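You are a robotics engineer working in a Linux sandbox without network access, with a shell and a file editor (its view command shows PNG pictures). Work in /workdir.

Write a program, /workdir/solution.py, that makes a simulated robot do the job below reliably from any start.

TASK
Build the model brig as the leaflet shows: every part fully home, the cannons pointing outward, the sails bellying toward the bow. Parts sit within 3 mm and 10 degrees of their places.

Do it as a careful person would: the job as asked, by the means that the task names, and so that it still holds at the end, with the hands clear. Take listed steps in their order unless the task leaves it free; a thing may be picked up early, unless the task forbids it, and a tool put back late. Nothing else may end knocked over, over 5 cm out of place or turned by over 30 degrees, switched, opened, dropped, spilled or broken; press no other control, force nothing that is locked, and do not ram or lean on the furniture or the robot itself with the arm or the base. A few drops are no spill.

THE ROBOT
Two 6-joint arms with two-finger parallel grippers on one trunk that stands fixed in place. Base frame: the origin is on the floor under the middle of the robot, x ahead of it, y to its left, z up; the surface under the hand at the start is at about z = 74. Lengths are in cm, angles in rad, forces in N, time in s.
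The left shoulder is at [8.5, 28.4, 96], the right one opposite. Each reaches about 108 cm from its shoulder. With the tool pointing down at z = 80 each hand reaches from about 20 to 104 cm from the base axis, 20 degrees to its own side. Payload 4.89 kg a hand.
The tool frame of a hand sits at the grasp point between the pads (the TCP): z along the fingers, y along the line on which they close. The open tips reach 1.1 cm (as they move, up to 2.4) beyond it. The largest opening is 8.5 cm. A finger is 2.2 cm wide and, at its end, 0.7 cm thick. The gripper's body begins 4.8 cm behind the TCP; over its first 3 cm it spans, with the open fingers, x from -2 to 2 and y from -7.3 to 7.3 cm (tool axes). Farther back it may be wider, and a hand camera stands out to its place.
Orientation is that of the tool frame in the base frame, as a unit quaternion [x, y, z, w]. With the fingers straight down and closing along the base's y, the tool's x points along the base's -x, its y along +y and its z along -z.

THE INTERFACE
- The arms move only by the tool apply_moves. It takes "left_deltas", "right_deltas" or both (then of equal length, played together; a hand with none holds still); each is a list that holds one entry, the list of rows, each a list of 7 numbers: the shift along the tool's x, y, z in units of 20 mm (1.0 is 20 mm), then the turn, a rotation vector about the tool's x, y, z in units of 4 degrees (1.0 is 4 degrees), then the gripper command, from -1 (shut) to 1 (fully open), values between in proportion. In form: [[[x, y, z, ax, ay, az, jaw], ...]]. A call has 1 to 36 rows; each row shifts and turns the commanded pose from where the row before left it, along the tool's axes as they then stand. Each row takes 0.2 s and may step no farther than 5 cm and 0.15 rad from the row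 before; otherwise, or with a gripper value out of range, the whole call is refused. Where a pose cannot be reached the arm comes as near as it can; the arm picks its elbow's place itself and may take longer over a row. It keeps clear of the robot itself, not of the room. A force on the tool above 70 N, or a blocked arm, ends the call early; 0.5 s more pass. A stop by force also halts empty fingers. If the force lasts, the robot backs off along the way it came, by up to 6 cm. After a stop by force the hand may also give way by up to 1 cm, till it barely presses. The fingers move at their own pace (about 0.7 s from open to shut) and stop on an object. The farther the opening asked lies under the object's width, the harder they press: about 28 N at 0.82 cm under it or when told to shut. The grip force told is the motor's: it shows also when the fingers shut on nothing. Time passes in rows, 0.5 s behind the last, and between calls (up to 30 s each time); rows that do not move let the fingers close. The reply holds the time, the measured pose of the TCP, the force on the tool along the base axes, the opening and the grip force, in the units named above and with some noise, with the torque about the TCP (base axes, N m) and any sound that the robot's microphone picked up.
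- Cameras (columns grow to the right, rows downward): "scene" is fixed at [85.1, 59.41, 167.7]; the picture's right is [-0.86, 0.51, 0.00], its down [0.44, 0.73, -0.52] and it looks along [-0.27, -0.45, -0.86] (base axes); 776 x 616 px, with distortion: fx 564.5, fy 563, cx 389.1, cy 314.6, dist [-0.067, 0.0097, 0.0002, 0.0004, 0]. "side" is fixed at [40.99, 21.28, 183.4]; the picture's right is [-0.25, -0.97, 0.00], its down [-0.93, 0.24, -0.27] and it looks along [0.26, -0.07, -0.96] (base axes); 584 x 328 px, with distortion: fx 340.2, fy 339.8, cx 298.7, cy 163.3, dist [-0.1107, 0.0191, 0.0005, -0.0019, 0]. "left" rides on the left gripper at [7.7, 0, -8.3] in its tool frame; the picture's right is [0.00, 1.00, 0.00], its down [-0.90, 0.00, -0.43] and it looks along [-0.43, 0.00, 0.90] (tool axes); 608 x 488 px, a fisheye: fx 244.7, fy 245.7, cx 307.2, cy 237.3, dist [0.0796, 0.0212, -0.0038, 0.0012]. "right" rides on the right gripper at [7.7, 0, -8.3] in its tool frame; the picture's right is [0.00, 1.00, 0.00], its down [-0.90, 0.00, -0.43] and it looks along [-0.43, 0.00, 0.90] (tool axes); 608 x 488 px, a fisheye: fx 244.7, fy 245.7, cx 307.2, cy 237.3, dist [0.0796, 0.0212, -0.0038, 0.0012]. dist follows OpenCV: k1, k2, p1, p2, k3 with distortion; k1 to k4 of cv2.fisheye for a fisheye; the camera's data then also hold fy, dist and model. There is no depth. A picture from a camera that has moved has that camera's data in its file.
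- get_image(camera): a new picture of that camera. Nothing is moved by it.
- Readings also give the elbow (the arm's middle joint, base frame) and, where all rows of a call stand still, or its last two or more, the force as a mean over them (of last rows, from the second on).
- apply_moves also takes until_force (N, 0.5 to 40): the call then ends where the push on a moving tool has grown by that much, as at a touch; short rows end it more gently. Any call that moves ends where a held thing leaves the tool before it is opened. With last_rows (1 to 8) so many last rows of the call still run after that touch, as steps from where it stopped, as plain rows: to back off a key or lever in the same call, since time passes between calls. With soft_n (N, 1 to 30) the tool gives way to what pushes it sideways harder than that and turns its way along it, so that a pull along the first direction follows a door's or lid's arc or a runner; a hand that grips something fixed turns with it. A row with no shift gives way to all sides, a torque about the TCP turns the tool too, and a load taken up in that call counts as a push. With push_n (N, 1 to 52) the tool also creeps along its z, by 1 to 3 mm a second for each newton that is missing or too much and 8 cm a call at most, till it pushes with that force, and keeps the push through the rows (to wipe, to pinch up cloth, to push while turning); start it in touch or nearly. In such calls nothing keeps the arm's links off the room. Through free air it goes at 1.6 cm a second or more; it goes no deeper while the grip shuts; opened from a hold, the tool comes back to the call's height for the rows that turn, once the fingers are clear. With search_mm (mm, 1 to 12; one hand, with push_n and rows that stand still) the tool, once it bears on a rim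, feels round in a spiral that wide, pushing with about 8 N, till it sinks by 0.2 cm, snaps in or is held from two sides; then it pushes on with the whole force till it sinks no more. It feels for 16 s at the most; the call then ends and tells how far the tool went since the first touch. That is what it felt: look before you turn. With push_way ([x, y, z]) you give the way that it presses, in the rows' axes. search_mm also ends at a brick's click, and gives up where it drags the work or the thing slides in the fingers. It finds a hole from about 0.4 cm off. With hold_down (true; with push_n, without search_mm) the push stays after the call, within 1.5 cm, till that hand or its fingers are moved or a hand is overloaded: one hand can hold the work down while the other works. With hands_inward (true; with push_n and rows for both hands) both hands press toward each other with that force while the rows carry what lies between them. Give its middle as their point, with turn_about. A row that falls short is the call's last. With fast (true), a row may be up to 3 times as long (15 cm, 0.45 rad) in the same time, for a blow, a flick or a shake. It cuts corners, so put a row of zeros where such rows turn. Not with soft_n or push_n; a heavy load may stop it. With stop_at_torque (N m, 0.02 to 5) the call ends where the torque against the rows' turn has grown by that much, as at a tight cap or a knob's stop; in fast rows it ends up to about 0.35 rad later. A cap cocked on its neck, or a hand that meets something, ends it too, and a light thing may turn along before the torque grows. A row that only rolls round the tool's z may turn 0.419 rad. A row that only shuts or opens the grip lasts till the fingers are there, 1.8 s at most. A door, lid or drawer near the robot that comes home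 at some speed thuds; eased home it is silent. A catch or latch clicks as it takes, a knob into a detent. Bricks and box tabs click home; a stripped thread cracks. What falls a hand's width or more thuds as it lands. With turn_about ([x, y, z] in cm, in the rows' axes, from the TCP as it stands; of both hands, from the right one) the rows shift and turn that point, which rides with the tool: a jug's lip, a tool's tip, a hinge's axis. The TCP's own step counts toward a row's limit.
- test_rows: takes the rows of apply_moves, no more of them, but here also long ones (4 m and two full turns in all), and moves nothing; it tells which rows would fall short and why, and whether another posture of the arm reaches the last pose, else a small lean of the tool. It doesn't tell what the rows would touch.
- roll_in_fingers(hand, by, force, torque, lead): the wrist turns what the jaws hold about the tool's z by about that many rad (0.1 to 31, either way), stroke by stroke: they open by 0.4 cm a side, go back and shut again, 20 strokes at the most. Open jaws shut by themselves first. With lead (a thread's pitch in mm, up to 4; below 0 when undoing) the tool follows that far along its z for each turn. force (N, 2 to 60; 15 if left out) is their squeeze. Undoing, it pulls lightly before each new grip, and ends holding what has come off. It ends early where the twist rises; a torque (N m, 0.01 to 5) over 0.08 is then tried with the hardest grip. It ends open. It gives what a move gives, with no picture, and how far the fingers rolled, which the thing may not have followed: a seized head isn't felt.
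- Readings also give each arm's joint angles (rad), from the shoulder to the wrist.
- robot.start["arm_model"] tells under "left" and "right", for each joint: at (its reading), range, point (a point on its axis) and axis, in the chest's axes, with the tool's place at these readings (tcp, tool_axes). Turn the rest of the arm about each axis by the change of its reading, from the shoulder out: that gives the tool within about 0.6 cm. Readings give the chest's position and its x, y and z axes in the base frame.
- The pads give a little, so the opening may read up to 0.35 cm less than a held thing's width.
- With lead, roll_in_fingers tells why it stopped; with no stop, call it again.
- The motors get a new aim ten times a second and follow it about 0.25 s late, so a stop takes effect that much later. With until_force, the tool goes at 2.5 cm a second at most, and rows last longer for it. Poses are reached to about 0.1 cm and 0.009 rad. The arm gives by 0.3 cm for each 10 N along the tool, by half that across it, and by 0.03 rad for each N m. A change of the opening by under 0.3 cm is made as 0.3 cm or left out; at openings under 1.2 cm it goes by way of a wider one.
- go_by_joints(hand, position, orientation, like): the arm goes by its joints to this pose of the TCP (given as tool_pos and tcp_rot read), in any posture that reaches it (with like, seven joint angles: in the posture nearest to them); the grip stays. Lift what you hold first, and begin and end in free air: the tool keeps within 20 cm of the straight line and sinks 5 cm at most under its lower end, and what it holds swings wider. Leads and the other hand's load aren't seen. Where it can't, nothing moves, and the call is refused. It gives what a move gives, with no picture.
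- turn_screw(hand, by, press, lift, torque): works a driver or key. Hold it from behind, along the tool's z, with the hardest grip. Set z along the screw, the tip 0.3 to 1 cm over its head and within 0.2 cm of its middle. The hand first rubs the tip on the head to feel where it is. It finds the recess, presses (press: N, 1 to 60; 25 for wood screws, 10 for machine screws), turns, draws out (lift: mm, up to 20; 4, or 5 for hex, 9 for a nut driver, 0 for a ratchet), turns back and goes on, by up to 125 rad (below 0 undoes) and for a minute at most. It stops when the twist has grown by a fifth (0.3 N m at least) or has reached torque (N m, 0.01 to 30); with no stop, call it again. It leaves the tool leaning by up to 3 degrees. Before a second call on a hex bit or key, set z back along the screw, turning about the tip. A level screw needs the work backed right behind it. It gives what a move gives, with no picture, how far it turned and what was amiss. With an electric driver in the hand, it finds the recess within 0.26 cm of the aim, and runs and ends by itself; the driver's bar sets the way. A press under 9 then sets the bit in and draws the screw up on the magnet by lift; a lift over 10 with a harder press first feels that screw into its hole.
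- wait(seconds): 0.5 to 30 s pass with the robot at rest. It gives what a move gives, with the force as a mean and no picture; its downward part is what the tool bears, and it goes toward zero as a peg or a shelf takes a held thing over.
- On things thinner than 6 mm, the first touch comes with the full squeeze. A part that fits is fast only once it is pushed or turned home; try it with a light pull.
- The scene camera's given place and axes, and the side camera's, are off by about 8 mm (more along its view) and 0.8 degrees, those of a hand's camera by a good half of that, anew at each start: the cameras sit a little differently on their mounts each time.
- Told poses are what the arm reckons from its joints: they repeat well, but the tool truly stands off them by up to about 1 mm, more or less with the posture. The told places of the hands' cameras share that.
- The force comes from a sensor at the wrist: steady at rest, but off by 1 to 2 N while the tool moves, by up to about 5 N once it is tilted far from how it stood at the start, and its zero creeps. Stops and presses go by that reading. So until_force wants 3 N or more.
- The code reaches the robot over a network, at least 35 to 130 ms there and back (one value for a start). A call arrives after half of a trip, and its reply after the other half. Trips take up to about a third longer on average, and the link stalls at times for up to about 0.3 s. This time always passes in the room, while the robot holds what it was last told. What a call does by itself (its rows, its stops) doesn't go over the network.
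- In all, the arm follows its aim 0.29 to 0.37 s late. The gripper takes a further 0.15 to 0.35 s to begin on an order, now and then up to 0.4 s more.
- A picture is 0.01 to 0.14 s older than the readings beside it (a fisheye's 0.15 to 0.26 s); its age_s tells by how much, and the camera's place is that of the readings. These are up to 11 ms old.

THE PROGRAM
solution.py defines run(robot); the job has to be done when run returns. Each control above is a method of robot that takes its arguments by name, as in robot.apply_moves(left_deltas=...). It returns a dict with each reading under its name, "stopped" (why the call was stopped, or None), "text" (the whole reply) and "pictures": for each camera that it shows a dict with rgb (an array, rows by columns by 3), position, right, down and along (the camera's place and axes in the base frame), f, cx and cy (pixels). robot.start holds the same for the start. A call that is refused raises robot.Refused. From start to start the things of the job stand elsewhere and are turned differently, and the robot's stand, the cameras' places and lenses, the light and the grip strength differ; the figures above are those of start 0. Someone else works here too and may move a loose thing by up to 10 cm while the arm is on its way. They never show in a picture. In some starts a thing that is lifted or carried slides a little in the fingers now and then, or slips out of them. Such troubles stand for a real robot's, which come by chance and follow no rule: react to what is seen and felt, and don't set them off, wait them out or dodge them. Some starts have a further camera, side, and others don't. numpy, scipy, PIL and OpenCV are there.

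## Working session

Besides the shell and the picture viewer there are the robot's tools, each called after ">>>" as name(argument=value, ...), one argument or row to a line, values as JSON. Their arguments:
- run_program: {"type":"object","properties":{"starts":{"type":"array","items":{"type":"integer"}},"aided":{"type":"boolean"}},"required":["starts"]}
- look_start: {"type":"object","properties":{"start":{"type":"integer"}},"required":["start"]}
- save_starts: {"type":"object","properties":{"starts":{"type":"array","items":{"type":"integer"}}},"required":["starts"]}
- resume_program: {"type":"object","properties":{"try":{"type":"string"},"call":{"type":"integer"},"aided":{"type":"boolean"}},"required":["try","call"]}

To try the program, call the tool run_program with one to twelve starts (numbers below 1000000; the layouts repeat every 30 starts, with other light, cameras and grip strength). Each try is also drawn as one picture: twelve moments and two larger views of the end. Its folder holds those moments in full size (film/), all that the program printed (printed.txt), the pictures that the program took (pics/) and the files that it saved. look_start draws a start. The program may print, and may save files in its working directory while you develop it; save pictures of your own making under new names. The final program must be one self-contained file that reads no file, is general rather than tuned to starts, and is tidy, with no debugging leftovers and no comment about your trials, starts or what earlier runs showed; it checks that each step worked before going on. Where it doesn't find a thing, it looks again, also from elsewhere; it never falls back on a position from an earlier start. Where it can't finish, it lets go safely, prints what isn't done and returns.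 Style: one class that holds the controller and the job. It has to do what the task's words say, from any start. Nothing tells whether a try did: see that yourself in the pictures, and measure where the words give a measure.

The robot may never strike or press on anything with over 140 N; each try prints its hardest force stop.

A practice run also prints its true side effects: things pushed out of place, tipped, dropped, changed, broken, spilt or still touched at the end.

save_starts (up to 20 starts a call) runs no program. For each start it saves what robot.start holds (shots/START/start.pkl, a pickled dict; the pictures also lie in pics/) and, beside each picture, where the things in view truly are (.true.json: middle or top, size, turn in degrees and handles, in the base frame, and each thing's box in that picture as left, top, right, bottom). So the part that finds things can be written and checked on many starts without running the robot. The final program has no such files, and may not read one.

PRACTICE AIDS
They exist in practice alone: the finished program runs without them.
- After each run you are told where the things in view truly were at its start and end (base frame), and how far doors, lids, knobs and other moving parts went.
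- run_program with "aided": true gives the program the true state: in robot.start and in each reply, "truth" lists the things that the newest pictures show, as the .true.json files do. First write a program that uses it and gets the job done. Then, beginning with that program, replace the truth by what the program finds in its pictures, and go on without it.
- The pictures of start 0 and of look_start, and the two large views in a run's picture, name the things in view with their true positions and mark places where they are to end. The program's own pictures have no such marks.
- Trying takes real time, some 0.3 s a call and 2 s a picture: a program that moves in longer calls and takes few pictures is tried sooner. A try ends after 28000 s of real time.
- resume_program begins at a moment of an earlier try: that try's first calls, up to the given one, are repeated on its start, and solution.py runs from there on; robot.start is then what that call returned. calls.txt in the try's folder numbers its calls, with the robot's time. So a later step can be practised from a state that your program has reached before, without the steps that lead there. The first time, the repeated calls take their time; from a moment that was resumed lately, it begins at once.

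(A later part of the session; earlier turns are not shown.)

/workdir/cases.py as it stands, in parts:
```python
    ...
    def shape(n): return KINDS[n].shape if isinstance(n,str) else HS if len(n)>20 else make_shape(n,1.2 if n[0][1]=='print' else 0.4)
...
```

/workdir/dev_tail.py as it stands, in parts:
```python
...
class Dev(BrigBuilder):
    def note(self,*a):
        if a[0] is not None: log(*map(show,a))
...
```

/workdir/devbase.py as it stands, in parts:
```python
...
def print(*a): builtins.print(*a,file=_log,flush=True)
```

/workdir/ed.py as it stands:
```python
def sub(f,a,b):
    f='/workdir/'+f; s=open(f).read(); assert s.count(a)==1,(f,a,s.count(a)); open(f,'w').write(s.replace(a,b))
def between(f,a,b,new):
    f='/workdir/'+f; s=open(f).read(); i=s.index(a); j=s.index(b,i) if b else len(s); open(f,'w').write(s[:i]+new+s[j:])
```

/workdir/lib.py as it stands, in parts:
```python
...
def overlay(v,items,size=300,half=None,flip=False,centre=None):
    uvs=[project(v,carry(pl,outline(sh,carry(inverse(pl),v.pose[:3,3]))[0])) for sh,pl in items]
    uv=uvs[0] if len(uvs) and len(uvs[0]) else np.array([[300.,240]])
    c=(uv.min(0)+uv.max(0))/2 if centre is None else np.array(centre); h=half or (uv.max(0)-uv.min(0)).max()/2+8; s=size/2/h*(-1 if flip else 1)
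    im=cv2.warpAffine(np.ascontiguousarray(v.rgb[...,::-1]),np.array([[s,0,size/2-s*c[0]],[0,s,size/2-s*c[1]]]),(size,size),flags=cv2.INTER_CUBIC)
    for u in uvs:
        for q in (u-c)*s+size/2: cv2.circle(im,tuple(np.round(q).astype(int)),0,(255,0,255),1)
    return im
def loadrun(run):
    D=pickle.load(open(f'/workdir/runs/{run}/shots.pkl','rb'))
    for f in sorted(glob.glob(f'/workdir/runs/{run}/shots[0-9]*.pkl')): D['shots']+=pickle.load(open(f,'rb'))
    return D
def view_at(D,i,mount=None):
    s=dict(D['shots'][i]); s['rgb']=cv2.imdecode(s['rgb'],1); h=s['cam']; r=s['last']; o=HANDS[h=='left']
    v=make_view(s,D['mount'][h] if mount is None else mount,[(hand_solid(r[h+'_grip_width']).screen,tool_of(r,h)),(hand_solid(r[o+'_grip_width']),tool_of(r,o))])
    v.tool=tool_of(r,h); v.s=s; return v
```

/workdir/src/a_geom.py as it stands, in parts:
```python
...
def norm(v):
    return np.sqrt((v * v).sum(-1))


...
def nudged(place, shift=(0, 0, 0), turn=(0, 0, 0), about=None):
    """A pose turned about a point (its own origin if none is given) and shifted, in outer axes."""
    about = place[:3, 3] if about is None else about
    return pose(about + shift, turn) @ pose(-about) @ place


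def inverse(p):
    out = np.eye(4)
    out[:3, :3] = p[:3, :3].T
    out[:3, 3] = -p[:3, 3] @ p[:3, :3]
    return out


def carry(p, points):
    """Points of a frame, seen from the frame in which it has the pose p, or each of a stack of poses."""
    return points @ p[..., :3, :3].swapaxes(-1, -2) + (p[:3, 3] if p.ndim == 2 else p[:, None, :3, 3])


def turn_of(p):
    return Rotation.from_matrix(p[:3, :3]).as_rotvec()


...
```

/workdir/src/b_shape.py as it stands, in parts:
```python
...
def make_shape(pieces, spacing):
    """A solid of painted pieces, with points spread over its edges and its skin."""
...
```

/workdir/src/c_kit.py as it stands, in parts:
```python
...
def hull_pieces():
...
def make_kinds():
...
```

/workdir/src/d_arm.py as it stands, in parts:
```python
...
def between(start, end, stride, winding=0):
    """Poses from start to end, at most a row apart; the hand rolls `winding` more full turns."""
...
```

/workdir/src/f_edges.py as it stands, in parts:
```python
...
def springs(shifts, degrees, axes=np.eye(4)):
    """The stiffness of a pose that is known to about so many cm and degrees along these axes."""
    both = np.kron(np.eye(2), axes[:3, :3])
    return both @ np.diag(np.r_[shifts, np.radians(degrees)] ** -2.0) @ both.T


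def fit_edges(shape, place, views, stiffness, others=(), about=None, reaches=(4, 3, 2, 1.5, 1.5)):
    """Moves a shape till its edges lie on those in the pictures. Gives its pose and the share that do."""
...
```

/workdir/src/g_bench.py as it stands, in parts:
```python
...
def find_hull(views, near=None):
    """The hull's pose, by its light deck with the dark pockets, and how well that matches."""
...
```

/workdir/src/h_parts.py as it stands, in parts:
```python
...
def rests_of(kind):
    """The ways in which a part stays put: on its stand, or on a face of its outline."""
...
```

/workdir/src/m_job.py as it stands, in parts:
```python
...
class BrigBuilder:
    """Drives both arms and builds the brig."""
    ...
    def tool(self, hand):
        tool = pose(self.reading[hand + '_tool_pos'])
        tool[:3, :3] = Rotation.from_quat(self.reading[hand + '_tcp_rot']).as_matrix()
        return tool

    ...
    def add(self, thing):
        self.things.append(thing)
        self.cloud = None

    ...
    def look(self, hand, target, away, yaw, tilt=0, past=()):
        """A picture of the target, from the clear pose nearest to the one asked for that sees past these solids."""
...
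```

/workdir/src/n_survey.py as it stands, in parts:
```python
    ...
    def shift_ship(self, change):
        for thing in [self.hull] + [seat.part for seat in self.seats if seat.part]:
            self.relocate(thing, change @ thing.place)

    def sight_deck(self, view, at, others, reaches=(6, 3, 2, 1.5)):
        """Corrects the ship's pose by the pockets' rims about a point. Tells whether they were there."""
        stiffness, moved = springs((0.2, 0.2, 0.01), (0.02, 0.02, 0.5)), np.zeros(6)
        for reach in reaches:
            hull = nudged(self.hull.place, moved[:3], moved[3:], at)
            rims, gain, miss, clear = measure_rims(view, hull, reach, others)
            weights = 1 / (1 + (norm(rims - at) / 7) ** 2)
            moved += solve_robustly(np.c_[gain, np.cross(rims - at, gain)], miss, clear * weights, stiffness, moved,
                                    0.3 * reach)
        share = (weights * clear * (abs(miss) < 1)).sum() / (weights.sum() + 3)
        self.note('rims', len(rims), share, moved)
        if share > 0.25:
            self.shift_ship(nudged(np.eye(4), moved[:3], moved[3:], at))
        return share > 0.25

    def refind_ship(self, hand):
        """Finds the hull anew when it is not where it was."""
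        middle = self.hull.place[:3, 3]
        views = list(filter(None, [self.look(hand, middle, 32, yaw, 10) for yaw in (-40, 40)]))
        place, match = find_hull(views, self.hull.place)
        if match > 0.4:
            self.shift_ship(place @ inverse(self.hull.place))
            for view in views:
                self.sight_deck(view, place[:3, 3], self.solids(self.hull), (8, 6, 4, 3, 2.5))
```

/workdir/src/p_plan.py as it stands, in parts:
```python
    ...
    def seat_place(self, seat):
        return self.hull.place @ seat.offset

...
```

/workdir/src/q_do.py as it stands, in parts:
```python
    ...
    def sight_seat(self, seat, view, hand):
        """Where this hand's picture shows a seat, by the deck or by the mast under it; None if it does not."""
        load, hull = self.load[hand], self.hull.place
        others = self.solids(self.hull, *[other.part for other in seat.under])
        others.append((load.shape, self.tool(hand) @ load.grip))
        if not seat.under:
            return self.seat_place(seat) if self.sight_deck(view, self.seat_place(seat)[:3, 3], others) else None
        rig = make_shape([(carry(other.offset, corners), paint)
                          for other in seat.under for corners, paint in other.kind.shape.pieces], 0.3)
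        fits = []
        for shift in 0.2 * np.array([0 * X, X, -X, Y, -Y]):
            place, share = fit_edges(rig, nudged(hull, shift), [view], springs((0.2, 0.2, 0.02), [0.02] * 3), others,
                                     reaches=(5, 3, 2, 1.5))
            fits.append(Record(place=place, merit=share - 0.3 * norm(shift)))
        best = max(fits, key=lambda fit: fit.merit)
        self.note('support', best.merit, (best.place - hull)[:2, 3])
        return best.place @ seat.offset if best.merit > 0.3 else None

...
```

```bash
cd /workdir && grep -v "picture\|DISCOVER" runs/038_start145/log.txt | cut -c1-170
```

```text
EXAMINE
  [1] t=654 l 14  [61.25 23.24 92.47] F [0.7, -0.9, -0.8] w 2.61 
  [3] t=656 l 6  [60.64 22.59 92.36] F [0.7, -0.1, 0.4] w 2.61 
  [5] t=659 l 10  [66.69 24.42 91.6 ] F [-0.4, 0.3, 0.5] w 2.61 
stray 186/0.60 171/0.60
   found wide sail [62.06 21.38 76.44] [103.2  74.4 -66.5] up -0.42 sc 171 sh 0.60 UNSURE
PUSH_FREE wide sail [62.06 21.38 76.44] [103.2  74.4 -66.5] up -0.42 sc 171 sh 0.60 sure
  [7] t=682 l 14  [53.62 25.27 83.21] F [0.8, -1.1, -1.8] w 0.0 
  [8] t=686 l 13 {'until_force': 6} [53.56 22.86 77.93] F [0.7, -0.6, -1.5] w 0.0 
  [9] t=688 l 8 {'until_force': 8} [57.   22.82 77.78] F [-2.0, -1.9, 0.3] w 0.0 
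  [10] t=690 l 4  [57.   25.43 83.14] F [1.0, -1.1, -2.5] w 0.0 
PUSHED_FREE True [64.82 21.38 76.43] [103.2  74.4 -66.5]
EXAMINE
  [11] t=692 l 5  [64.01 23.21 92.45] F [0.2, -0.9, -1.8] w 0.0 
  [13] t=694 l 9  [63.16 21.84 92.35] F [-0.2, 0.7, 1.6] w 0.0 
  [15] t=698 l 10  [67.93 26.05 91.59] F [-0.8, 0.7, 0.5] w 0.0 
stray 197/0.60 202/0.60
   found wide sail [62.3  21.61 76.44] [104.5  73.9 -67.1] up -0.42 sc 202 sh 0.60 UNSURE
PUSH_FREE wide sail [62.3  21.61 76.44] [104.5  73.9 -67.1] up -0.42 sc 202 sh 0.60 sure
  [17] t=719 l 21  [56.54 26.81 83.33] F [0.8, -0.2, -2.3] w 0.0 
  [18] t=722 l 14 {'until_force': 6} [54.64 25.01 77.76] F [0.6, 0.1, -2.2] w 0.0 
  [19] t=725 l 19 {'until_force': 8} [58.36 24.01 77.88] F [1.9, 0.0, -0.8] w 0.0 stopped in row 10 (left hand): the force on the tool changed by as much as was asked; th
  [20] t=726 l 4  [60.13 25.75 83.14] F [0.5, -0.1, -3.1] w 0.0 
PUSHED_FREE True [65.23 20.8  76.51] [104.5  73.9 -67.1]
EXAMINE
  [21] t=729 l 10  [64.43 22.63 92.49] F [0.6, -0.9, -2.0] w 0.0 
  [23] t=732 l 6  [63.78 21.94 92.45] F [0.1, 0.4, -0.1] w 0.0 
  [25] t=735 l 13  [68.42 25.46 91.74] F [-0.5, 0.8, 0.4] w 0.0 
stray 198/0.62 180/0.62
   found wide sail [63.17 20.68 76.43] [109.8  67.9 -70.8] up -0.42 sc 180 sh 0.62 UNSURE
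===== wide sail RELAY [63.17 20.68 76.43] [109.8  67.9 -70.8] left cost 2.86 w 1.64 3.24 2.54 tool [-0.86  0.   -1.67] [ 46.6   0.  173.9] cpu 49.821
  [27] t=750 l 8  [65.23 24.88 82.8 ] F [1.4, -0.2, -3.0] w 3.27 
approach 0.598 [ 0.01 -0.01  0.02] [0.1 0.3 0.1]
  [29] t=754 l 14 {'until_force': 8} [63.7  21.65 77.93] F [1.3, 0.0, -3.6] w 3.27 
  [30] t=755 l 1  [63.7  21.65 77.92] F [1.4, 0.0, -3.1] w 1.65 
  [31] t=758 l 8  [63.67 21.71 81.83] F [1.7, 0.0, -12.3] w 1.65 
SET_DOWN
  [32] t=759 l 1  [63.73 21.74 81.81] F [1.3, 0.8, -12.0] w 1.65 
NO ROUTE left [ 42.47 -19.74  79.37] [-106.6 -103.7  -35.9]
  [33] t=762 l 11 {'until_force': 8} [64.09 23.59 84.16] F [1.2, -0.4, -3.5] w 1.65 stopped in row 7 (left hand): the force on the tool changed by as much as was asked; t
STEP_OUT False
  [34] t=763 l 1  [64.1  23.59 84.02] F [1.4, -0.6, -3.7] w 1.65 
  [35] t=771 l 35  [ 42.15 -19.63  84.36] F [-0.1, 2.9, 2.7] w 1.65 
load [0 0 0] 0.55 [ 0  1 -2] 0.51 [ 0  1 -1] 0.50
refit_load 0 shift [-0.05 -0.03 -0.  ] turn [-0.02 -0.51  0.23]
  [37] t=776 l 12  [ 42.53 -19.79  78.96] F [0.0, 2.8, 2.7] w 1.65 
  [38] t=778 l 6  [ 42.51 -19.69  78.9 ] F [-0.3, 2.5, 2.6] w 1.65 
  [39] t=779 l 1  [ 42.51 -19.69  78.9 ] F [-0.1, 2.5, 2.3] w 1.65 
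  [40] t=781 l 13 {'until_force': 4} [ 42.53 -19.71  77.96] F [0.2, 2.8, 2.7] w 1.65 stopped in row 7 (left hand): the force on the tool changed by as much as was asked; 
  [41] t=783 l 1  [ 42.53 -19.71  77.97] F [-0.1, 2.7, 2.8] w 2.61 
  [42] t=784 l 5  [ 42.44 -23.44  82.64] F [0.1, 3.3, 2.2] w 2.61 
EXAMINE
  [43] t=788 l 13  [ 41.66 -17.56  92.47] F [0.9, -0.6, -1.7] w 2.61 
  [45] t=791 l 9  [ 40.77 -18.93  92.42] F [-0.1, 1.1, 0.9] w 2.61 
  [47] t=794 l 9  [ 41.43 -20.29  92.41] F [-0.7, 2.3, 2.7] w 2.61 
stray 171/0.70 162/0.69
   found wide sail [ 42.58 -18.49  76.53] [-85.8  88.1  55.5] up -0.42 sc 162 sh 0.69 UNSURE
===== wide sail SEAT [ 42.58 -18.49  76.53] [-85.8  88.1  55.5] left cost 3.481 w 1.64 3.24 2.54 tool [-1.91  0.    2.22] [  0. 120.   0.] cpu 63.443
  [49] t=807 l 14  [ 42.77 -10.89  80.8 ] F [2.1, -1.2, -4.0] w 3.27 
approach 0.664 [-0.02  0.03 -0.01] [ 0.1  0.2 -0. ]
  [51] t=811 l 14 {'until_force': 8} [ 42.62 -15.65  77.33] F [2.3, -0.5, -3.9] w 3.27 
  [52] t=812 l 1  [ 42.63 -15.65  77.34] F [2.6, -0.7, -3.5] w 1.65 
  [53] t=815 l 8  [ 42.66 -15.61  81.21] F [2.5, -1.1, -4.9] w 1.65 
  [54] t=817 l 5  [ 46.65 -12.45  81.19] F [2.2, -1.1, -4.5] w 1.65 
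  [55] t=824 l 30  [60.01 10.3  95.93] F [2.4, -1.3, -4.6] w 1.65 
load [0 0 0] 0.45 [0 1 0] 0.43 [ 0 -1  2] 0.41
refit_load 0 shift [0.11 0.07 0.04] turn [-0.49 -0.81 -0.13]
support 0.183 [0.1  0.05]
REFIND_SHIP
  [57] t=830 l 11  [ 62.57  -0.65 106.81] F [-0.1, 0.5, -0.8] w 1.65 
  [59] t=834 l 12  [ 62.61   3.79 106.81] F [-0.5, 0.6, 0.3] w 1.65 
rims 18 0.083 [ 0.01 -0.01  0.    0.    0.   -0.  ]
rims 32 0.506 [ 0.02  0.    0.    0.    0.   -0.  ]
  [61] t=840 l 24  [59.26  9.31 97.19] F [2.6, -1.1, -3.9] w 1.65 
load [0 1 0] 0.38 [ 0  1 -1] 0.37 [-1  1  0] 0.37
refit_load 0 shift [0.12 0.05 0.36] turn [-0.49 -2.16 -0.11]
support 0.445 [-0.09  0.71]
  [63] t=845 l 6  [59.15 10.26 95.29] F [2.6, -1.4, -3.6] w 1.65 
  [64] t=847 l 6  [59.11 10.12 95.34] F [2.8, -1.1, -3.6] w 1.65 
  [65] t=849 l 6  [59.11 10.24 95.29] F [2.3, -1.4, -3.7] w 1.65 
  [66] t=851 l 17 {'until_force': 6} [59.15 10.24 94.85] F [2.3, -1.2, -2.1] w 1.65 stopped in row 5 (left hand): the force on the tool changed by as much as was asked; t
touch 3.031
  [67] t=868 l 2 {'push_n': 12, 'search_mm': 5} [58.65 10.42 94.88] F [3.4, -1.9, 3.7] w 1.65 
searched 3.07
  [68] t=869 l 2 {'push_n': 15} [58.74 10.46 94.85] F [3.5, -1.8, 13.7] w 1.65 
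  [69] t=870 l 2 {'push_n': 2} [58.72 10.44 94.88] F [3.1, -1.6, 4.3] w 1.65 
load [0 0 0] 0.40 [-1  1  0] 0.33 [ 0  0 -1] 0.32
refit_load 0 shift [ 0.   -0.01  0.03] turn [-0.01 -1.05  0.22]
pushed 15 3.07
  [71] t=876 l 5  [58.6  10.41 96.32] F [2.3, -0.7, -4.2] w 1.65 
  [72] t=877 l 3  [59.27  9.43 98.59] F [2.6, -1.0, -4.3] w 1.65 
load [0 0 0] 0.46 [ 0 -1  1] 0.37 [-1  1  0] 0.37
refit_load 0 shift [-0.04  0.01 -0.  ] turn [-0.06  0.13 -0.02]
support 0.507 [-0.06  0.7 ]
  [74] t=883 l 8  [59.13 10.18 95.3 ] F [2.6, -1.3, -3.5] w 1.65 
  [75] t=885 l 6  [59.24 10.14 95.39] F [2.1, -0.7, -3.7] w 1.65 
  [76] t=887 l 6  [59.14 10.16 95.29] F [2.3, -0.7, -3.4] w 1.65 
  [77] t=889 l 17 {'until_force': 6} [59.12 10.18 94.91] F [2.4, -0.7, -1.9] w 1.65 stopped in row 5 (left hand): the force on the tool changed by as much as was asked; t
touch 3.063
  [78] t=906 l 2 {'push_n': 12, 'search_mm': 5} [59.33 10.63 94.91] F [1.4, -1.5, 4.4] w 1.65 
searched 3.078
  [79] t=907 l 2 {'push_n': 15} [59.43 10.65 94.89] F [0.9, -1.4, 14.0] w 1.65 
  [80] t=908 l 2 {'push_n': 2} [59.37 10.64 94.92] F [1.9, -1.7, 4.3] w 1.65 
load [0 0 0] 0.43 [ 0  0 -1] 0.31 [0 0 1] 0.31
refit_load 0 shift [ 0.04 -0.02  0.02] turn [ 0.   -0.73 -0.22]
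pushed 15 3.051
  [82] t=914 l 5  [59.35 10.68 96.28] F [2.3, -1.1, -4.8] w 1.65 
  [83] t=915 l 4  [59.21  9.38 99.72] F [2.2, -1.1, -4.6] w 1.65 
load [0 0 0] 0.45 [-1  0  0] 0.34 [0 0 1] 0.33
refit_load 0 shift [-0.01 -0.02 -0.  ] turn [0.12 0.15 0.09]
support 0.434 [-0.07  0.67]
  [85] t=922 l 10  [59.23 10.07 95.36] F [2.1, -1.1, -3.3] w 1.65 
  [86] t=923 l 5  [59.19 10.17 95.4 ] F [2.6, -1.0, -3.8] w 1.65 
  [87] t=925 l 5  [59.09 10.02 95.46] F [2.3, -1.1, -3.7] w 1.65 
  [88] t=927 l 17 {'until_force': 6} [59.12 10.02 94.92] F [2.4, -0.8, -1.6] w 1.65 stopped in row 5 (left hand): the force on the tool changed by as much as was asked; t
touch 3.013
  [89] t=944 l 2 {'push_n': 12, 'search_mm': 7} [59.18 10.61 94.91] F [1.4, -2.0, 4.7] w 1.65 
searched 3.017
  [90] t=945 l 2 {'push_n': 15} [59.29 10.6  94.9 ] F [1.3, -1.8, 14.3] w 1.65 
  [91] t=946 l 2 {'push_n': 2} [59.18 10.56 94.92] F [2.0, -1.7, 2.2] w 1.65 
load [0 0 0] 0.41 [-1  1  0] 0.33 [ 0  0 -1] 0.31
refit_load 0 shift [-0.    0.01  0.01] turn [-0.11 -0.39  0.01]
pushed 15 3.021
  [93] t=952 l 5  [59.2  10.58 96.39] F [2.2, -1.1, -4.2] w 1.65 
SET_DOWN
  [94] t=953 l 1  [59.2  10.58 96.39] F [2.4, -0.7, -3.9] w 1.65 
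  [95] t=960 l 34  [ 42.6  -14.97  78.52] F [2.8, -0.7, -3.4] w 1.65 
load [0 2 2] 0.57 [0 2 3] 0.56 [0 0 0] 0.55
refit_load 0 shift [-0.38 -0.1   0.49] turn [0.87 2.24 0.43]
  [97] t=965 l 2  [ 42.57 -14.87  78.87] F [2.7, -1.2, -4.0] w 1.65 
  [98] t=967 l 6  [ 42.59 -14.91  78.88] F [2.5, -0.8, -3.6] w 1.65 
  [99] t=969 l 6  [ 42.59 -14.91  78.84] F [2.3, -0.3, -3.4] w 1.65 
  [100] t=970 l 1  [ 42.59 -14.91  78.84] F [2.3, -0.6, -3.6] w 1.65 
  [101] t=972 l 14 {'until_force': 4} [ 42.56 -14.9   77.6 ] F [2.3, -0.7, -3.7] w 1.65 stopped in row 9 (left hand): the force on the tool changed by as much as was aske
  [102] t=974 l 1  [ 42.54 -14.88  77.67] F [2.2, -0.7, -3.6] w 3.23 
  [103] t=976 l 6  [42.68 -9.81 80.88] F [2.2, -1.0, -4.0] w 3.23 
FAILED wide sail
EXAMINE
  [104] t=981 l 22  [ 41.63 -17.6   92.25] F [0.0, 0.1, -1.4] w 3.23 
  [106] t=984 l 9  [ 40.69 -18.94  92.28] F [-0.4, 1.1, 1.5] w 3.23 
  [108] t=986 l 9  [ 41.5  -20.33  92.24] F [-1.3, 3.0, 2.9] w 3.23 
stray 146/0.68 134/0.68
   found wide sail [ 42.5  -18.31  76.52] [-85.8  88.5  55.4] up -0.42 sc 134 sh 0.68 UNSURE
===== wide sail SEAT [ 42.5  -18.31  76.52] [-85.8  88.5  55.4] left cost 4.084 w 1.64 3.24 2.54 tool [-1.91  0.    2.22] [  0. 120.   0.] cpu 101.711
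  [110] t=999 l 14  [ 42.72 -10.59  80.74] F [2.1, -1.2, -3.4] w 3.23 
approach 0.655 [-0.01  0.02 -0.01] [ 0.1  0.2 -0. ]
  [112] t=1003 l 13 {'until_force': 8} [ 42.5  -15.53  77.23] F [2.1, -0.3, -3.5] w 3.23 
  [113] t=1004 l 1  [ 42.5  -15.53  77.23] F [1.9, -0.6, -3.6] w 1.65 
  [114] t=1006 l 8  [ 42.52 -15.52  81.23] F [2.1, -1.1, -4.1] w 1.65 
  [115] t=1009 l 6  [ 47.04 -11.93  83.49] F [1.7, -1.2, -3.5] w 1.65 
  [116] t=1016 l 29  [59.2   9.35 95.97] F [1.8, -1.2, -4.1] w 1.65 
load [0 0 0] 0.46 [0 1 0] 0.42 [-1  1  0] 0.41
refit_load 0 shift [ 0.07 -0.08  0.03] turn [ 0.62 -0.75  0.32]
support 0.402 [-0.09  0.48]
  [118] t=1021 l 4  [59.28  9.74 94.92] F [2.3, -1.0, -3.3] w 1.65 
  [119] t=1022 l 17 {'until_force': 6} [59.29  9.74 94.44] F [2.1, -1.0, -1.8] w 1.65 stopped in row 5 (left hand): the force on the tool changed by as much as was asked;
touch 3.057
  [120] t=1040 l 2 {'push_n': 12, 'search_mm': 3} [59.57  9.76 94.44] F [1.3, -0.7, 4.5] w 1.65 
searched 3.088
  [121] t=1041 l 2 {'push_n': 15} [59.54  9.77 94.41] F [1.1, -0.8, 15.4] w 1.65 
  [122] t=1042 l 2 {'push_n': 2} [59.52  9.73 94.44] F [1.5, -0.9, 2.7] w 1.65 
load [0 0 0] 0.54 [-1  1  0] 0.43 [ 0  0 -1] 0.43
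refit_load 0 shift [-0.   -0.02  0.  ] turn [0.21 0.18 0.03]
pushed 15 3.082
  [124] t=1048 l 5  [59.54  9.75 95.87] F [2.0, -1.1, -4.2] w 1.65 
  [125] t=1049 l 3  [59.32  9.23 97.12] F [2.5, -0.7, -3.7] w 1.65 
load [0 0 0] 0.47 [-1  0  0] 0.41 [0 0 1] 0.40
refit_load 0 shift [ 0.01 -0.    0.01] turn [-0.04 -0.23  0.01]
support 0.438 [-0.07  0.57]
  [127] t=1055 l 6  [59.34  9.78 94.92] F [2.4, -0.9, -3.3] w 1.65 
  [128] t=1056 l 5  [59.26  9.86 94.82] F [2.1, -0.6, -3.5] w 1.65 
  [129] t=1058 l 5  [59.25  9.76 94.95] F [2.0, -0.8, -3.1] w 1.65 
  [130] t=1060 l 17 {'until_force': 6} [59.33  9.79 94.47] F [1.9, -0.8, -1.7] w 1.65 stopped in row 5 (left hand): the force on the tool changed by as much as was asked;
touch 3.068
  [131] t=1077 l 2 {'push_n': 12, 'search_mm': 5} [59.55 10.27 94.44] F [1.4, -1.6, 4.4] w 1.65 
searched 3.052
  [132] t=1078 l 2 {'push_n': 15} [59.55 10.29 94.42] F [1.1, -1.7, 15.0] w 1.65 
  [133] t=1080 l 2 {'push_n': 2} [59.54 10.23 94.45] F [1.8, -1.6, 2.2] w 1.65 
load [0 0 0] 0.52 [0 0 1] 0.42 [-1  1  0] 0.42
refit_load 0 shift [-0.02 -0.01  0.01] turn [ 0.06 -0.21 -0.09]
pushed 15 3.071
  [135] t=1085 l 5  [59.58 10.31 95.85] F [2.4, -0.6, -4.0] w 1.65 
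  [136] t=1086 l 3  [59.35  9.23 98.15] F [2.2, -0.8, -4.2] w 1.65 
load [0 0 0] 0.52 [-1  0  0] 0.42 [-1  1  0] 0.41
refit_load 0 shift [-0.01 -0.03 -0.01] turn [ 0.03  0.67 -0.03]
support 0.483 [-0.07  0.56]
  [138] t=1093 l 8  [59.36  9.89 94.82] F [2.3, -1.0, -3.3] w 1.65 
  [139] t=1094 l 6  [59.26  9.82 94.85] F [2.4, -0.9, -3.1] w 1.65 
  [140] t=1096 l 6  [59.31  9.85 94.9 ] F [1.8, -0.6, -3.1] w 1.65 
  [141] t=1100 l 17 {'until_force': 6} [59.36  9.87 91.38] F [2.2, -0.8, -1.7] w 1.65 stopped in row 17 (left hand): the force on the tool changed by as much as was asked
touch 0.019
  [142] t=1102 l 2 {'push_n': 15} [59.35  9.95 91.31] F [-1.1, 1.3, 22.6] w 1.68 
  [143] t=1103 l 2 {'push_n': 2} [59.4   9.86 91.35] F [1.2, -0.4, 3.7] w 1.68 
load [0 0 0] 0.50 [-1  0  0] 0.41 [ 0  0 -1] 0.40
refit_load 0 shift [-0.06  0.01 -0.01] turn [-0.02  0.76 -0.44]
pushed 15 0.07
  [145] t=1106 l 1  [59.39  9.87 91.35] F [2.5, -0.7, -3.1] w 2.57 
  [146] t=1108 l 6  [59.12 15.02 94.11] F [2.2, -1.3, -3.8] w 2.57 
shows wide sail 1.88 3.374 0.0
  [148] t=1113 l 20  [ 37.99  62.08 105.88] F [-0.5, 0.3, -0.2] w 2.57 
cpu 122.582
```

```bash
cd /workdir && grep -n "picture" runs/038_start145/log.txt | sed -n 14,24p; cat src/g_bench.py | sed -n 1,125p; grep -n "def is_aloft" -A5 src/*.py
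```

```text
72:  [48] picture 13 left
78:  [50] picture 14 left
85:  [56] picture 15 left
91:  [58] picture 16 left
93:  [60] picture 17 left
97:  [62] picture 18 left
110:  [70] picture 19 left
116:  [73] picture 20 left
129:  [81] picture 21 left
135:  [84] picture 22 left
148:  [92] picture 23 left
# ------------------------------------------------------------------ hull, mat and leaflet

def level_grid(middle, size, cell, height):
    """Points of a level grid; rows run with y and columns with x."""
    x, y = np.meshgrid(*[middle[i] + np.arange(-size[i] / 2, size[i] / 2, cell) for i in (0, 1)])
    return np.dstack([x, y, np.full(x.shape, height)])


def rectified(view, grid, others=()):
    """The view's balanced colours drawn on a grid, and where it sees the grid."""
    coarse = grid[1::3, 1::3]
    seen = sees(view, coarse.reshape(-1, 3), others).reshape(coarse.shape[:2])
    seen = np.pad(seen.repeat(3, 0).repeat(3, 1), (0, 2))[:grid.shape[0], :grid.shape[1]]
    return colours_at(view, grid), seen


def mosaic(views, grid):
    """The views' colours on a grid, the nearer ones counting for more; grey where none sees it."""
    total, count = np.full(grid.shape, 1e-4), np.full(grid.shape[:2], 1e-6)
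    for view in views:
        colours, seen = rectified(view, grid)
        weight = seen * (20 / norm(grid - view.pose[:3, 3])) ** 4
        total += weight[..., None] * colours
        count += weight
    return np.float32(total / count[..., None])


def find_pattern(image, grid, area, patches, yaws):
    """The pose at which patches (corners, value) on a dark area best match an image, and how well."""
    cell = grid[0, 1, 0] - grid[0, 0, 0]
    half = int(norm(area).max() / cell) + 1

    def match(yaw):
        pattern, within = np.zeros((2, 2 * half + 1, 2 * half + 1), np.float32)
        for canvas, corners, value in [(within, area, 1)] + [(pattern, *patch) for patch in patches]:
            pixels = carry(spin(Z, yaw), corners)[:, :2] / cell + half
            cv2.fillConvexPoly(canvas, cv2.convexHull(np.int32(pixels * 16)), value, shift=4)
        pattern = (pattern - pattern[within > 0].mean()) * within
        sums = [cv2.matchTemplate(a, b, cv2.TM_CCORR)
                for a, b in ((image, pattern), (image, within), (image ** 2, within))]
        scatter = np.maximum(sums[2] - sums[1] ** 2 / within.sum(), 0.01 * within.sum())
        _, best, _, (column, row) = cv2.minMaxLoc(np.float32(sums[0] / np.sqrt(scatter * (pattern ** 2).sum())))
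        return best, yaw, tuple(grid[row + half, column + half])

    best, yaw, at = max(map(match, max(map(match, yaws))[1] + np.arange(-4, 5)))
    return pose(at) @ spin(Z, yaw), best


def find_hull(views, near=None):
    """The hull's pose, by its light deck with the dark pockets, and how well that matches."""
    grid, yaws = level_grid((75, 5), (100, 140), 0.4, DECK_TOP), range(0, 360, 6)
    if near is not None:
        grid = level_grid(near[:, 3], (72, 72), 0.4, DECK_TOP)
        yaws = np.degrees(turn_of(near)[2]) + np.arange(-30, 31, 6)
    deck = mirrored(np.c_[GUNWALE, np.zeros(len(GUNWALE))], Y)
    pockets = [(box(sx - 0.4, sy - 0.4, 0, 0, x, y), 0) for x, y, sx, sy in itertools.chain(*POCKETS.values())]
    return find_pattern(mosaic(views, grid)[..., 0] / 110, grid, deck * (1.08, 1.3, 1),
                        [(deck * (0.97, 0.9, 1), 1)] + pockets, yaws)


def find_mat(views, hull):
    """The pose of the green mat under the hull, with x away from the robot."""
    grid = level_grid(hull[:, 3], (130, 136), 0.4, MAT_TOP - 0.2)
    green = -2.5 * np.clip(tones(mosaic(views, grid))[..., 1], -0.35, 0.05)
    area, mat = box(*(2 * MAT_HALF + 4), 0, 0), box(*(2 * MAT_HALF - 0.4), 0, 0)
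    return nudged(find_pattern(green, grid, area, [(mat, 1)], range(-60, 61, 5))[0], 0.2 * Z)


def find_leaflet(views, mat):
    """The pose of the leaflet's lower edge, white on the table behind the mat, and how well that matches."""
    grid = level_grid(carry(mat, (MAT_HALF[0] + 8) * X), (76, 110), 0.4, TABLE_TOP)
    white = -4 * np.clip(tones(mosaic(views, grid))[..., 1:].sum(-1), 0.05, 0.4)
    return find_pattern(white, grid, box(5, 50, 0, 0), [(box(2.5, 42, 0, 0, 1.25), 1)], range(-42, 43, 6))


def over_mat(mat, points, margin):
    return (abs((points[..., :2] - mat[:2, 3]) @ mat[:2, :2]) < MAT_HALF + margin).all(-1)


def bench_ground(mat, middle, half):
    """A stretch of the mat and the table: how high its points lie, and which backdrop they show."""
    def shows(points):
        on_table = (points[..., :2] - mat[:2, 3]) @ mat[:2, 0] > -MAT_HALF[0] - TABLE_LIP
        return np.where(over_mat(mat, points, -0.6), BACKDROPS['mat'], BACKDROPS['table'] * on_table)
    return Record(low=middle[:2] - half, high=middle[:2] + half, shows=shows,
                  height=lambda points: np.where(over_mat(mat, points, -0.3), MAT_TOP, TABLE_TOP))


src/i_stray.py:69:def is_aloft(thing):
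src/i_stray.py-70-    """Whether a loose part has come to lie as high as the deck."""
src/i_stray.py-71-    return not thing.rest.stand and thing.place[2, 3] > DECK_TOP - 1
src/i_stray.py-72-
src/i_stray.py-73-
src/i_stray.py-74-def find_stray(kind, views, ground, others):
```

```bash
cd /workdir && cat > t69.py <<'E'
from devlib import *
D=loadrun('038_start145'); K=make_kinds(); hs=make_shape(hull_pieces(),0.5)
ims=[]
for i in (15,16,17,18,20,30):
    s=D['shots'][i]; v=view_at(D,i); W=D['shots'][max(i,18)]['world']
    items=[(hs if n=='hull' else K[n].shape,p) for n,p,l in W if n and not l]
    if s['load']: items.append((K[s['load'][0]].shape,v.tool@s['load'][1]))
    ims.append(overlay(v,items,520,200,centre=(307,220)))
    print([p[:3,3] for n,p,l in s['world'] if n=='hull'])
cv2.imwrite('o.png',np.vstack([np.hstack(ims[i:i+3]) for i in range(0,len(ims),3)]))
E
python3 t69.py
```

```text
[array([59.951,  1.554, 82.132])]
[array([59.951,  1.554, 82.132])]
[array([59.951,  1.554, 82.132])]
[array([59.572,  0.755, 82.1  ])]
[array([59.572,  0.755, 82.1  ])]
[array([59.572,  0.755, 82.1  ])]
```

View /workdir/o.png

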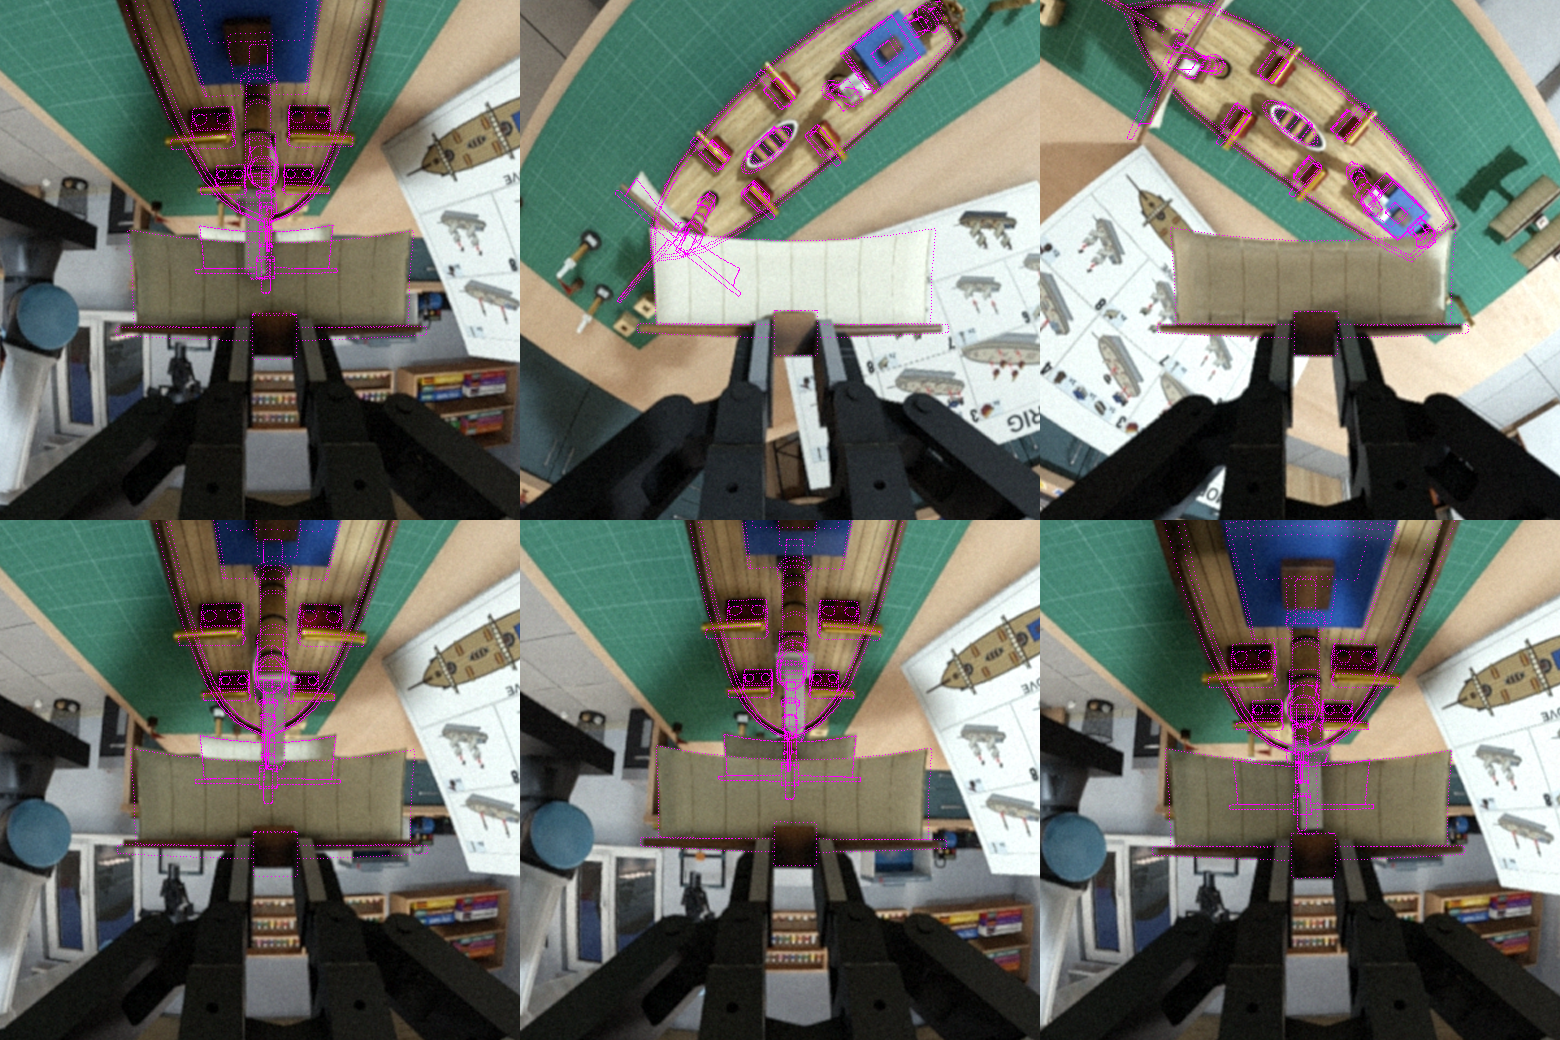

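```bash
cd /workdir && cat src/f_edges.py | sed -n 1,90p
```

```text
# ------------------------------------------------------------------------ fitting by edges

def measure_edges(view, points, ways, reach, rising=False):
    """Looks up to `reach` pixels across each edge point for the edge in the picture.

    Gives how the point's picture moves across the edge as the point moves, how many pixels
    off the edge was found, and how clear it is. `rising` edges go from dark to light.
    """
    at = project(view, points)
    along = unit(project(view, points + 0.01 * ways) - at)
    across = along[:, ::-1] * (-1, 1)
    offsets = np.arange(-reach - 1, reach + 1.1, 0.5)
    line = at[:, None] + offsets[:, None] * across[:, None]
    colours = sum(sample(view.smooth, line + k * along[:, None]) / 3 for k in (-1.2, 0, 1.2))
    change = colours[:, 2:] - colours[:, :-2]
    slope = np.maximum(change.sum(-1), 0) / 1.7 if rising else norm(change)
    before, peak, after, offsets = slope[:, :-2], slope[:, 1:-1], slope[:, 2:], offsets[2:-2]
    merit = (peak >= before) * (peak > after) * peak / (peak + (80 if rising else 25))
    pick = np.arange(len(at)), (merit * np.exp(-(offsets / reach) ** 2 / (3 if rising else 1))).argmax(1)
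    before, peak, after = before[pick], peak[pick], after[pick]
    miss = offsets[pick[1]] + np.clip(0.25 * (before - after) / (before - 2 * peak + after - 1e-6), -0.3, 0.3)
    faint = 14 * np.sqrt(colours.mean((1, 2)) / 100 + 0.3)
    gain = np.stack([((project(view, points + 0.01 * axis) - at) * across).sum(1) * 100 for axis in (X, Y, Z)], 1)
    return gain, miss, (merit[pick] > 0) * peak ** 2 / (peak ** 2 + faint ** 2)


def solve_robustly(slopes, misses, weights, stiffness, offset, scale):
    """The step that best removes the misses, heedless of strays, while a spring holds offset + step."""
    step = np.zeros(slopes.shape[1])
    for _ in range(6):
        w = weights / (1 + ((misses - slopes @ step) / scale) ** 2)
        step = np.linalg.solve(slopes.T @ (slopes * w[:, None]) + stiffness,
                               slopes.T @ (w * misses) - stiffness @ offset)
    return step


def springs(shifts, degrees, axes=np.eye(4)):
    """The stiffness of a pose that is known to about so many cm and degrees along these axes."""
    both = np.kron(np.eye(2), axes[:3, :3])
    return both @ np.diag(np.r_[shifts, np.radians(degrees)] ** -2.0) @ both.T


def fit_edges(shape, place, views, stiffness, others=(), about=None, reaches=(4, 3, 2, 1.5, 1.5)):
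    """Moves a shape till its edges lie on those in the pictures. Gives its pose and the share that do."""
    about = carry(place, shape.middle) if about is None else about
    moved, share = np.zeros(6), 0.0
    for reach in reaches:
        now, rows = nudged(place, moved[:3], moved[3:], about), []
        for view in views:
            at, way = outline(shape, carry(inverse(now), view.pose[:3, 3]))
            at, way = carry(now, at), way @ now[:3, :3].T
            seen = sees(view, at, others)
            if seen.any():
                gain, miss, clear = measure_edges(view, at[seen], way[seen], reach)
                rows.append(np.c_[gain, np.cross(at[seen] - about - moved[:3], gain), miss, clear])
        if not rows:
            return place, 0.0
        slopes, misses, clear = np.split(np.vstack(rows), [6, 7], axis=1)
        step = solve_robustly(slopes, misses[:, 0], clear[:, 0], stiffness, moved, 0.3 * reach)
        share = (clear[:, 0] * (abs(misses[:, 0] - slopes @ step) < 0.8)).sum() / (len(clear) + 10)
        moved += step
    return nudged(place, moved[:3], moved[3:], about), share


def pocket_rims():
    """Points on the rims of the deck's pockets, and the ways along them (the pocket on the left)."""
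    at, ways = [], []
    for x, y, sx, sy in itertools.chain(*POCKETS.values()):
        corners = np.array([(-1, -1, 0), (1, -1, 0), (1, 1, 0), (-1, 1, 0)]) * (sx / 2, sy / 2, 0) + (x, y, 0)
        for a, b in zip(corners, np.roll(corners, -1, 0)):
            steps = np.linspace(0.2, norm(b - a) - 0.2, round(norm(b - a) / 0.2))
            at += [a + t * unit(b - a) for t in steps]
            ways += [unit(b - a)] * len(steps)
    return np.array(at), np.array(ways)


RIMS = pocket_rims()


def measure_rims(view, hull, reach, others=()):
    """measure_edges for the pockets' rims. A wide look takes only the rims that hide their walls."""
    at, ways, eye = carry(hull, RIMS[0]), RIMS[1] @ hull[:3, :3].T, view.pose[:3, 3]
    use = sees(view, at, others) & (norm(at - eye) < (40 if reach > 2 else 27))
    if reach > 3:
        use &= (np.cross(ways, Z) * (eye - at)).sum(1) > -1
    if not use.any():
        return np.zeros((0, 3)), np.zeros((0, 3)), np.zeros(0), np.zeros(0)
    return at[use], *measure_edges(view, at[use], ways[use], reach, rising=True)
```

```bash
cd /workdir && python3 - <<'E'
from ed import *
between('src/n_survey.py','    def refind_ship(self, hand):',None,'''    def refind_ship(self, hand):
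        """Finds the ship anew, as far as it is built, when it is not where it was."""
        was, load = self.hull.place, self.load[hand]
        views = list(filter(None, [self.look(hand, was[:3, 3], 32, yaw, 10) for yaw in (-40, 40)]))
        ship = make_shape(hull_pieces() + pieces_on(seat for seat in self.seats if seat.part), 0.8)
        rough, stiffness = find_hull(views, was)[0], springs((1, 1, 0.02), (0.05, 0.05, 3))
        fits = [fit_edges(ship, start, views, stiffness, reaches=(8, 8, 6, 4, 3, 2, 1.5))
                for start in [was] + [nudged(rough, 0.5 * way) for way in (X, -X, Y, -Y)]]
        place, share = max(fits, key=lambda fit: fit[1])
        self.note('ship', *[f'{(p - was)[:2, 3]} {s:.2f}' for p, s in fits])
        if share > 0.25:
            self.shift_ship(place @ inverse(was))

''')
sub('src/n_survey.py',"was, load = self.hull.place, self.load[hand]","was = self.hull.place")
sub('src/n_survey.py',"def sight_deck(self, view, at, others, reaches=(6, 3, 2, 1.5)):","def sight_deck(self, view, at, others):")
sub('src/n_survey.py',"        for reach in reaches:\n            hull = nudged","        for reach in (6, 3, 2, 1.5):\n            hull = nudged")
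sub('src/q_do.py',"""        rig = make_shape([(carry(other.offset, corners), paint)
                          for other in seat.under for corners, paint in other.kind.shape.pieces], 0.3)
        fits = []
""","""        rig, fits = make_shape(pieces_on(seat.under), 0.3), []
""")
s=open('src/c_kit.py').read().rstrip('\n')+'''


def pieces_on(seats):
    """The pieces of the parts that go into these seats, in the hull's frame."""
    return [(carry(seat.offset, corners), paint) for seat in seats for corners, paint in seat.kind.shape.pieces]


'''
open('src/c_kit.py','w').write(s)
E
tail -c 300 old/src14/c_kit.py | cat -A | tail -5; head -3 src/d_arm.py
cat > t70.py <<'E'
from devlib import *
np.set_printoptions(precision=2)
def state(D,i):
    b=BrigBuilder(Record(start={})); b.note=print; s=D['shots'][i]; b.reading=s['last']; b.mat=D['mat']
    for n,p,loose in s['world']:
        if n=='hull': b.hull.place=p.copy(); b.add(b.hull)
    for n,p,loose in s['world']:
        if n and n!='hull':
            t=Record(kind=b.kinds[n],shape=b.kinds[n].shape,place=p,loose=loose,upright=False,rest=rests_of(b.kinds[n])[-1]); b.add(t)
            for seat in b.seats:
                if not loose and seat.kind is t.kind and norm(b.seat_place(seat)[:3,3]-p[:3,3])<0.5: seat.part=t
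    return b
if __name__=='__main__':
    rng=np.random.default_rng(0)
    for r,idx in [('038_start145',(16,17))]+[(f'032_start{k}',(-3,-1)) for k in (1035,1036,1039,1042,1043,1046)]:
        D=loadrun(r)
        for k in range(2):
            b=state(D,idx[0]); true=b.hull.place.copy(); vs=[view_at(D,i) for i in idx]; b.look=lambda *a: vs.pop(0)
            if k or r[:3]!='038': b.shift_ship(nudged(np.eye(4),rng.normal(size=3)*(1,1,0)*(0.5+k),rng.normal()*0.03*(1+k)*Z,true[:3,3]))
            t0=time.time(); b.refind_ship('left'); d=b.hull.place@inverse(true)
            print(r,(b.hull.place-true)[:3,3],np.degrees(turn_of(d)),round(time.time()-t0,1))
E
python3 t70.py
```

```text
    narrow_sails = above('narrow sail', 6.5, topmasts)$
    return [on_deck('cannon'), on_deck('boat'), on_deck('deck house'), on_deck('helm'), masts, wide_sails, topmasts,$
            narrow_sails, above('pennant', 8.16, topmasts, narrow_sails)]$
$
$
# ------------------------------------------------------------------------------- the arms

CAMERA = np.array([7.7, 0, -8.3])
ship [-0.47  0.01] 0.43 [-0.46 -0.48] 0.29 [-0.48 -0.4 ] 0.30 [-0.47  0.01] 0.43 [-0.44 -1.18] 0.25
038_start145 [-0.47  0.01  0.  ] [ 0.04 -0.02  1.94] 4.9
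ship [-0.66  0.21] 0.43 [-0.65  0.21] 0.43 [-0.66  0.21] 0.43 [-0.66  0.21] 0.43 [-0.67 -0.4 ] 0.28
038_start145 [-0.47  0.01  0.  ] [ 0.04 -0.01  1.93] 4.8
ship [ 0.4  -0.14] 0.50 [ 0.4  -0.14] 0.50 [ 0.4  -0.14] 0.50 [ 0.4  -0.14] 0.50 [ 0.4  -0.14] 0.50
032_start1035 [ 0.13  0.04 -0.05] [ 0.25 -0.    0.1 ] 9.3
ship [0.82 0.27] 0.20 [1.19 1.94] 0.50 [1.19 1.94] 0.50 [1.19 1.95] 0.49 [1.19 1.94] 0.50
032_start1035 [ 0.13  0.04 -0.05] [ 0.25 -0.01  0.11] 9.8
ship [1.14 0.12] 0.45 [1.15 0.12] 0.45 [1.15 0.12] 0.45 [1.15 0.12] 0.45 [1.15 0.12] 0.45
032_start1036 [-0.01  0.01 -0.07] [0.12 0.04 0.15] 9.7
ship [0.79 0.48] 0.45 [0.81 0.48] 0.45 [0.81 0.48] 0.45 [0.81 0.48] 0.45 [0.81 0.48] 0.45
032_start1036 [-0.01  0.01 -0.07] [0.12 0.04 0.15] 10.0
ship [ 0.16 -0.7 ] 0.49 [ 0.16 -0.7 ] 0.49 [ 0.16 -0.7 ] 0.49 [ 0.16 -0.7 ] 0.48 [ 0.16 -0.7 ] 0.49
032_start1039 [ 0.1  -0.02 -0.09] [0.13 0.03 0.28] 9.6
ship [-0.74 -0.15] 0.28 [-1.26 -0.16] 0.49 [-1.26 -0.16] 0.49 [-1.26 -0.16] 0.49 [-1.26 -0.16] 0.49
032_start1039 [ 0.09 -0.02 -0.09] [0.13 0.03 0.28] 9.6
ship [ 0.23 -0.15] 0.46 [ 0.24 -0.15] 0.46 [ 0.23 -0.15] 0.46 [ 0.24 -0.15] 0.46 [ 0.24 -0.15] 0.46
032_start1042 [ 0.01 -0.04 -0.04] [0.15 0.03 0.17] 9.7
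ship [ 0.24 -0.85] 0.46 [ 0.25 -0.85] 0.46 [ 0.24 -0.85] 0.46 [ 0.25 -0.85] 0.46 [ 0.25 -0.85] 0.46
032_start1042 [ 0.01 -0.04 -0.04] [0.15 0.03 0.17] 9.6
ship [0.35 0.08] 0.40 [0.36 0.08] 0.39 [0.35 0.08] 0.39 [0.36 0.09] 0.37 [0.36 0.08] 0.39
032_start1043 [ 0.03  0.02 -0.05] [0.27 0.04 0.34] 9.5
ship [0.19 0.02] 0.08 [ 1.92 -2.25] 0.39 [ 1.88 -2.25] 0.37 [ 1.92 -2.24] 0.37 [ 1.91 -2.27] 0.39
032_start1043 [ 0.03 -0.   -0.05] [0.38 0.06 0.45] 9.2
ship [-0.1   0.11] 0.41 [-0.1   0.11] 0.41 [-0.1   0.11] 0.41 [-0.1   0.11] 0.42 [-0.1   0.11] 0.41
032_start1046 [ 0.03 -0.05 -0.05] [ 0.2  -0.    0.21] 9.6
ship [ 0.16 -0.01] 0.11 [-2.67 -2.02] 0.41 [-2.67 -2.02] 0.41 [-2.67 -2.02] 0.41 [-2.67 -2.02] 0.41
032_start1046 [ 0.03 -0.05 -0.05] [ 0.18 -0.01  0.19] 9.4
```

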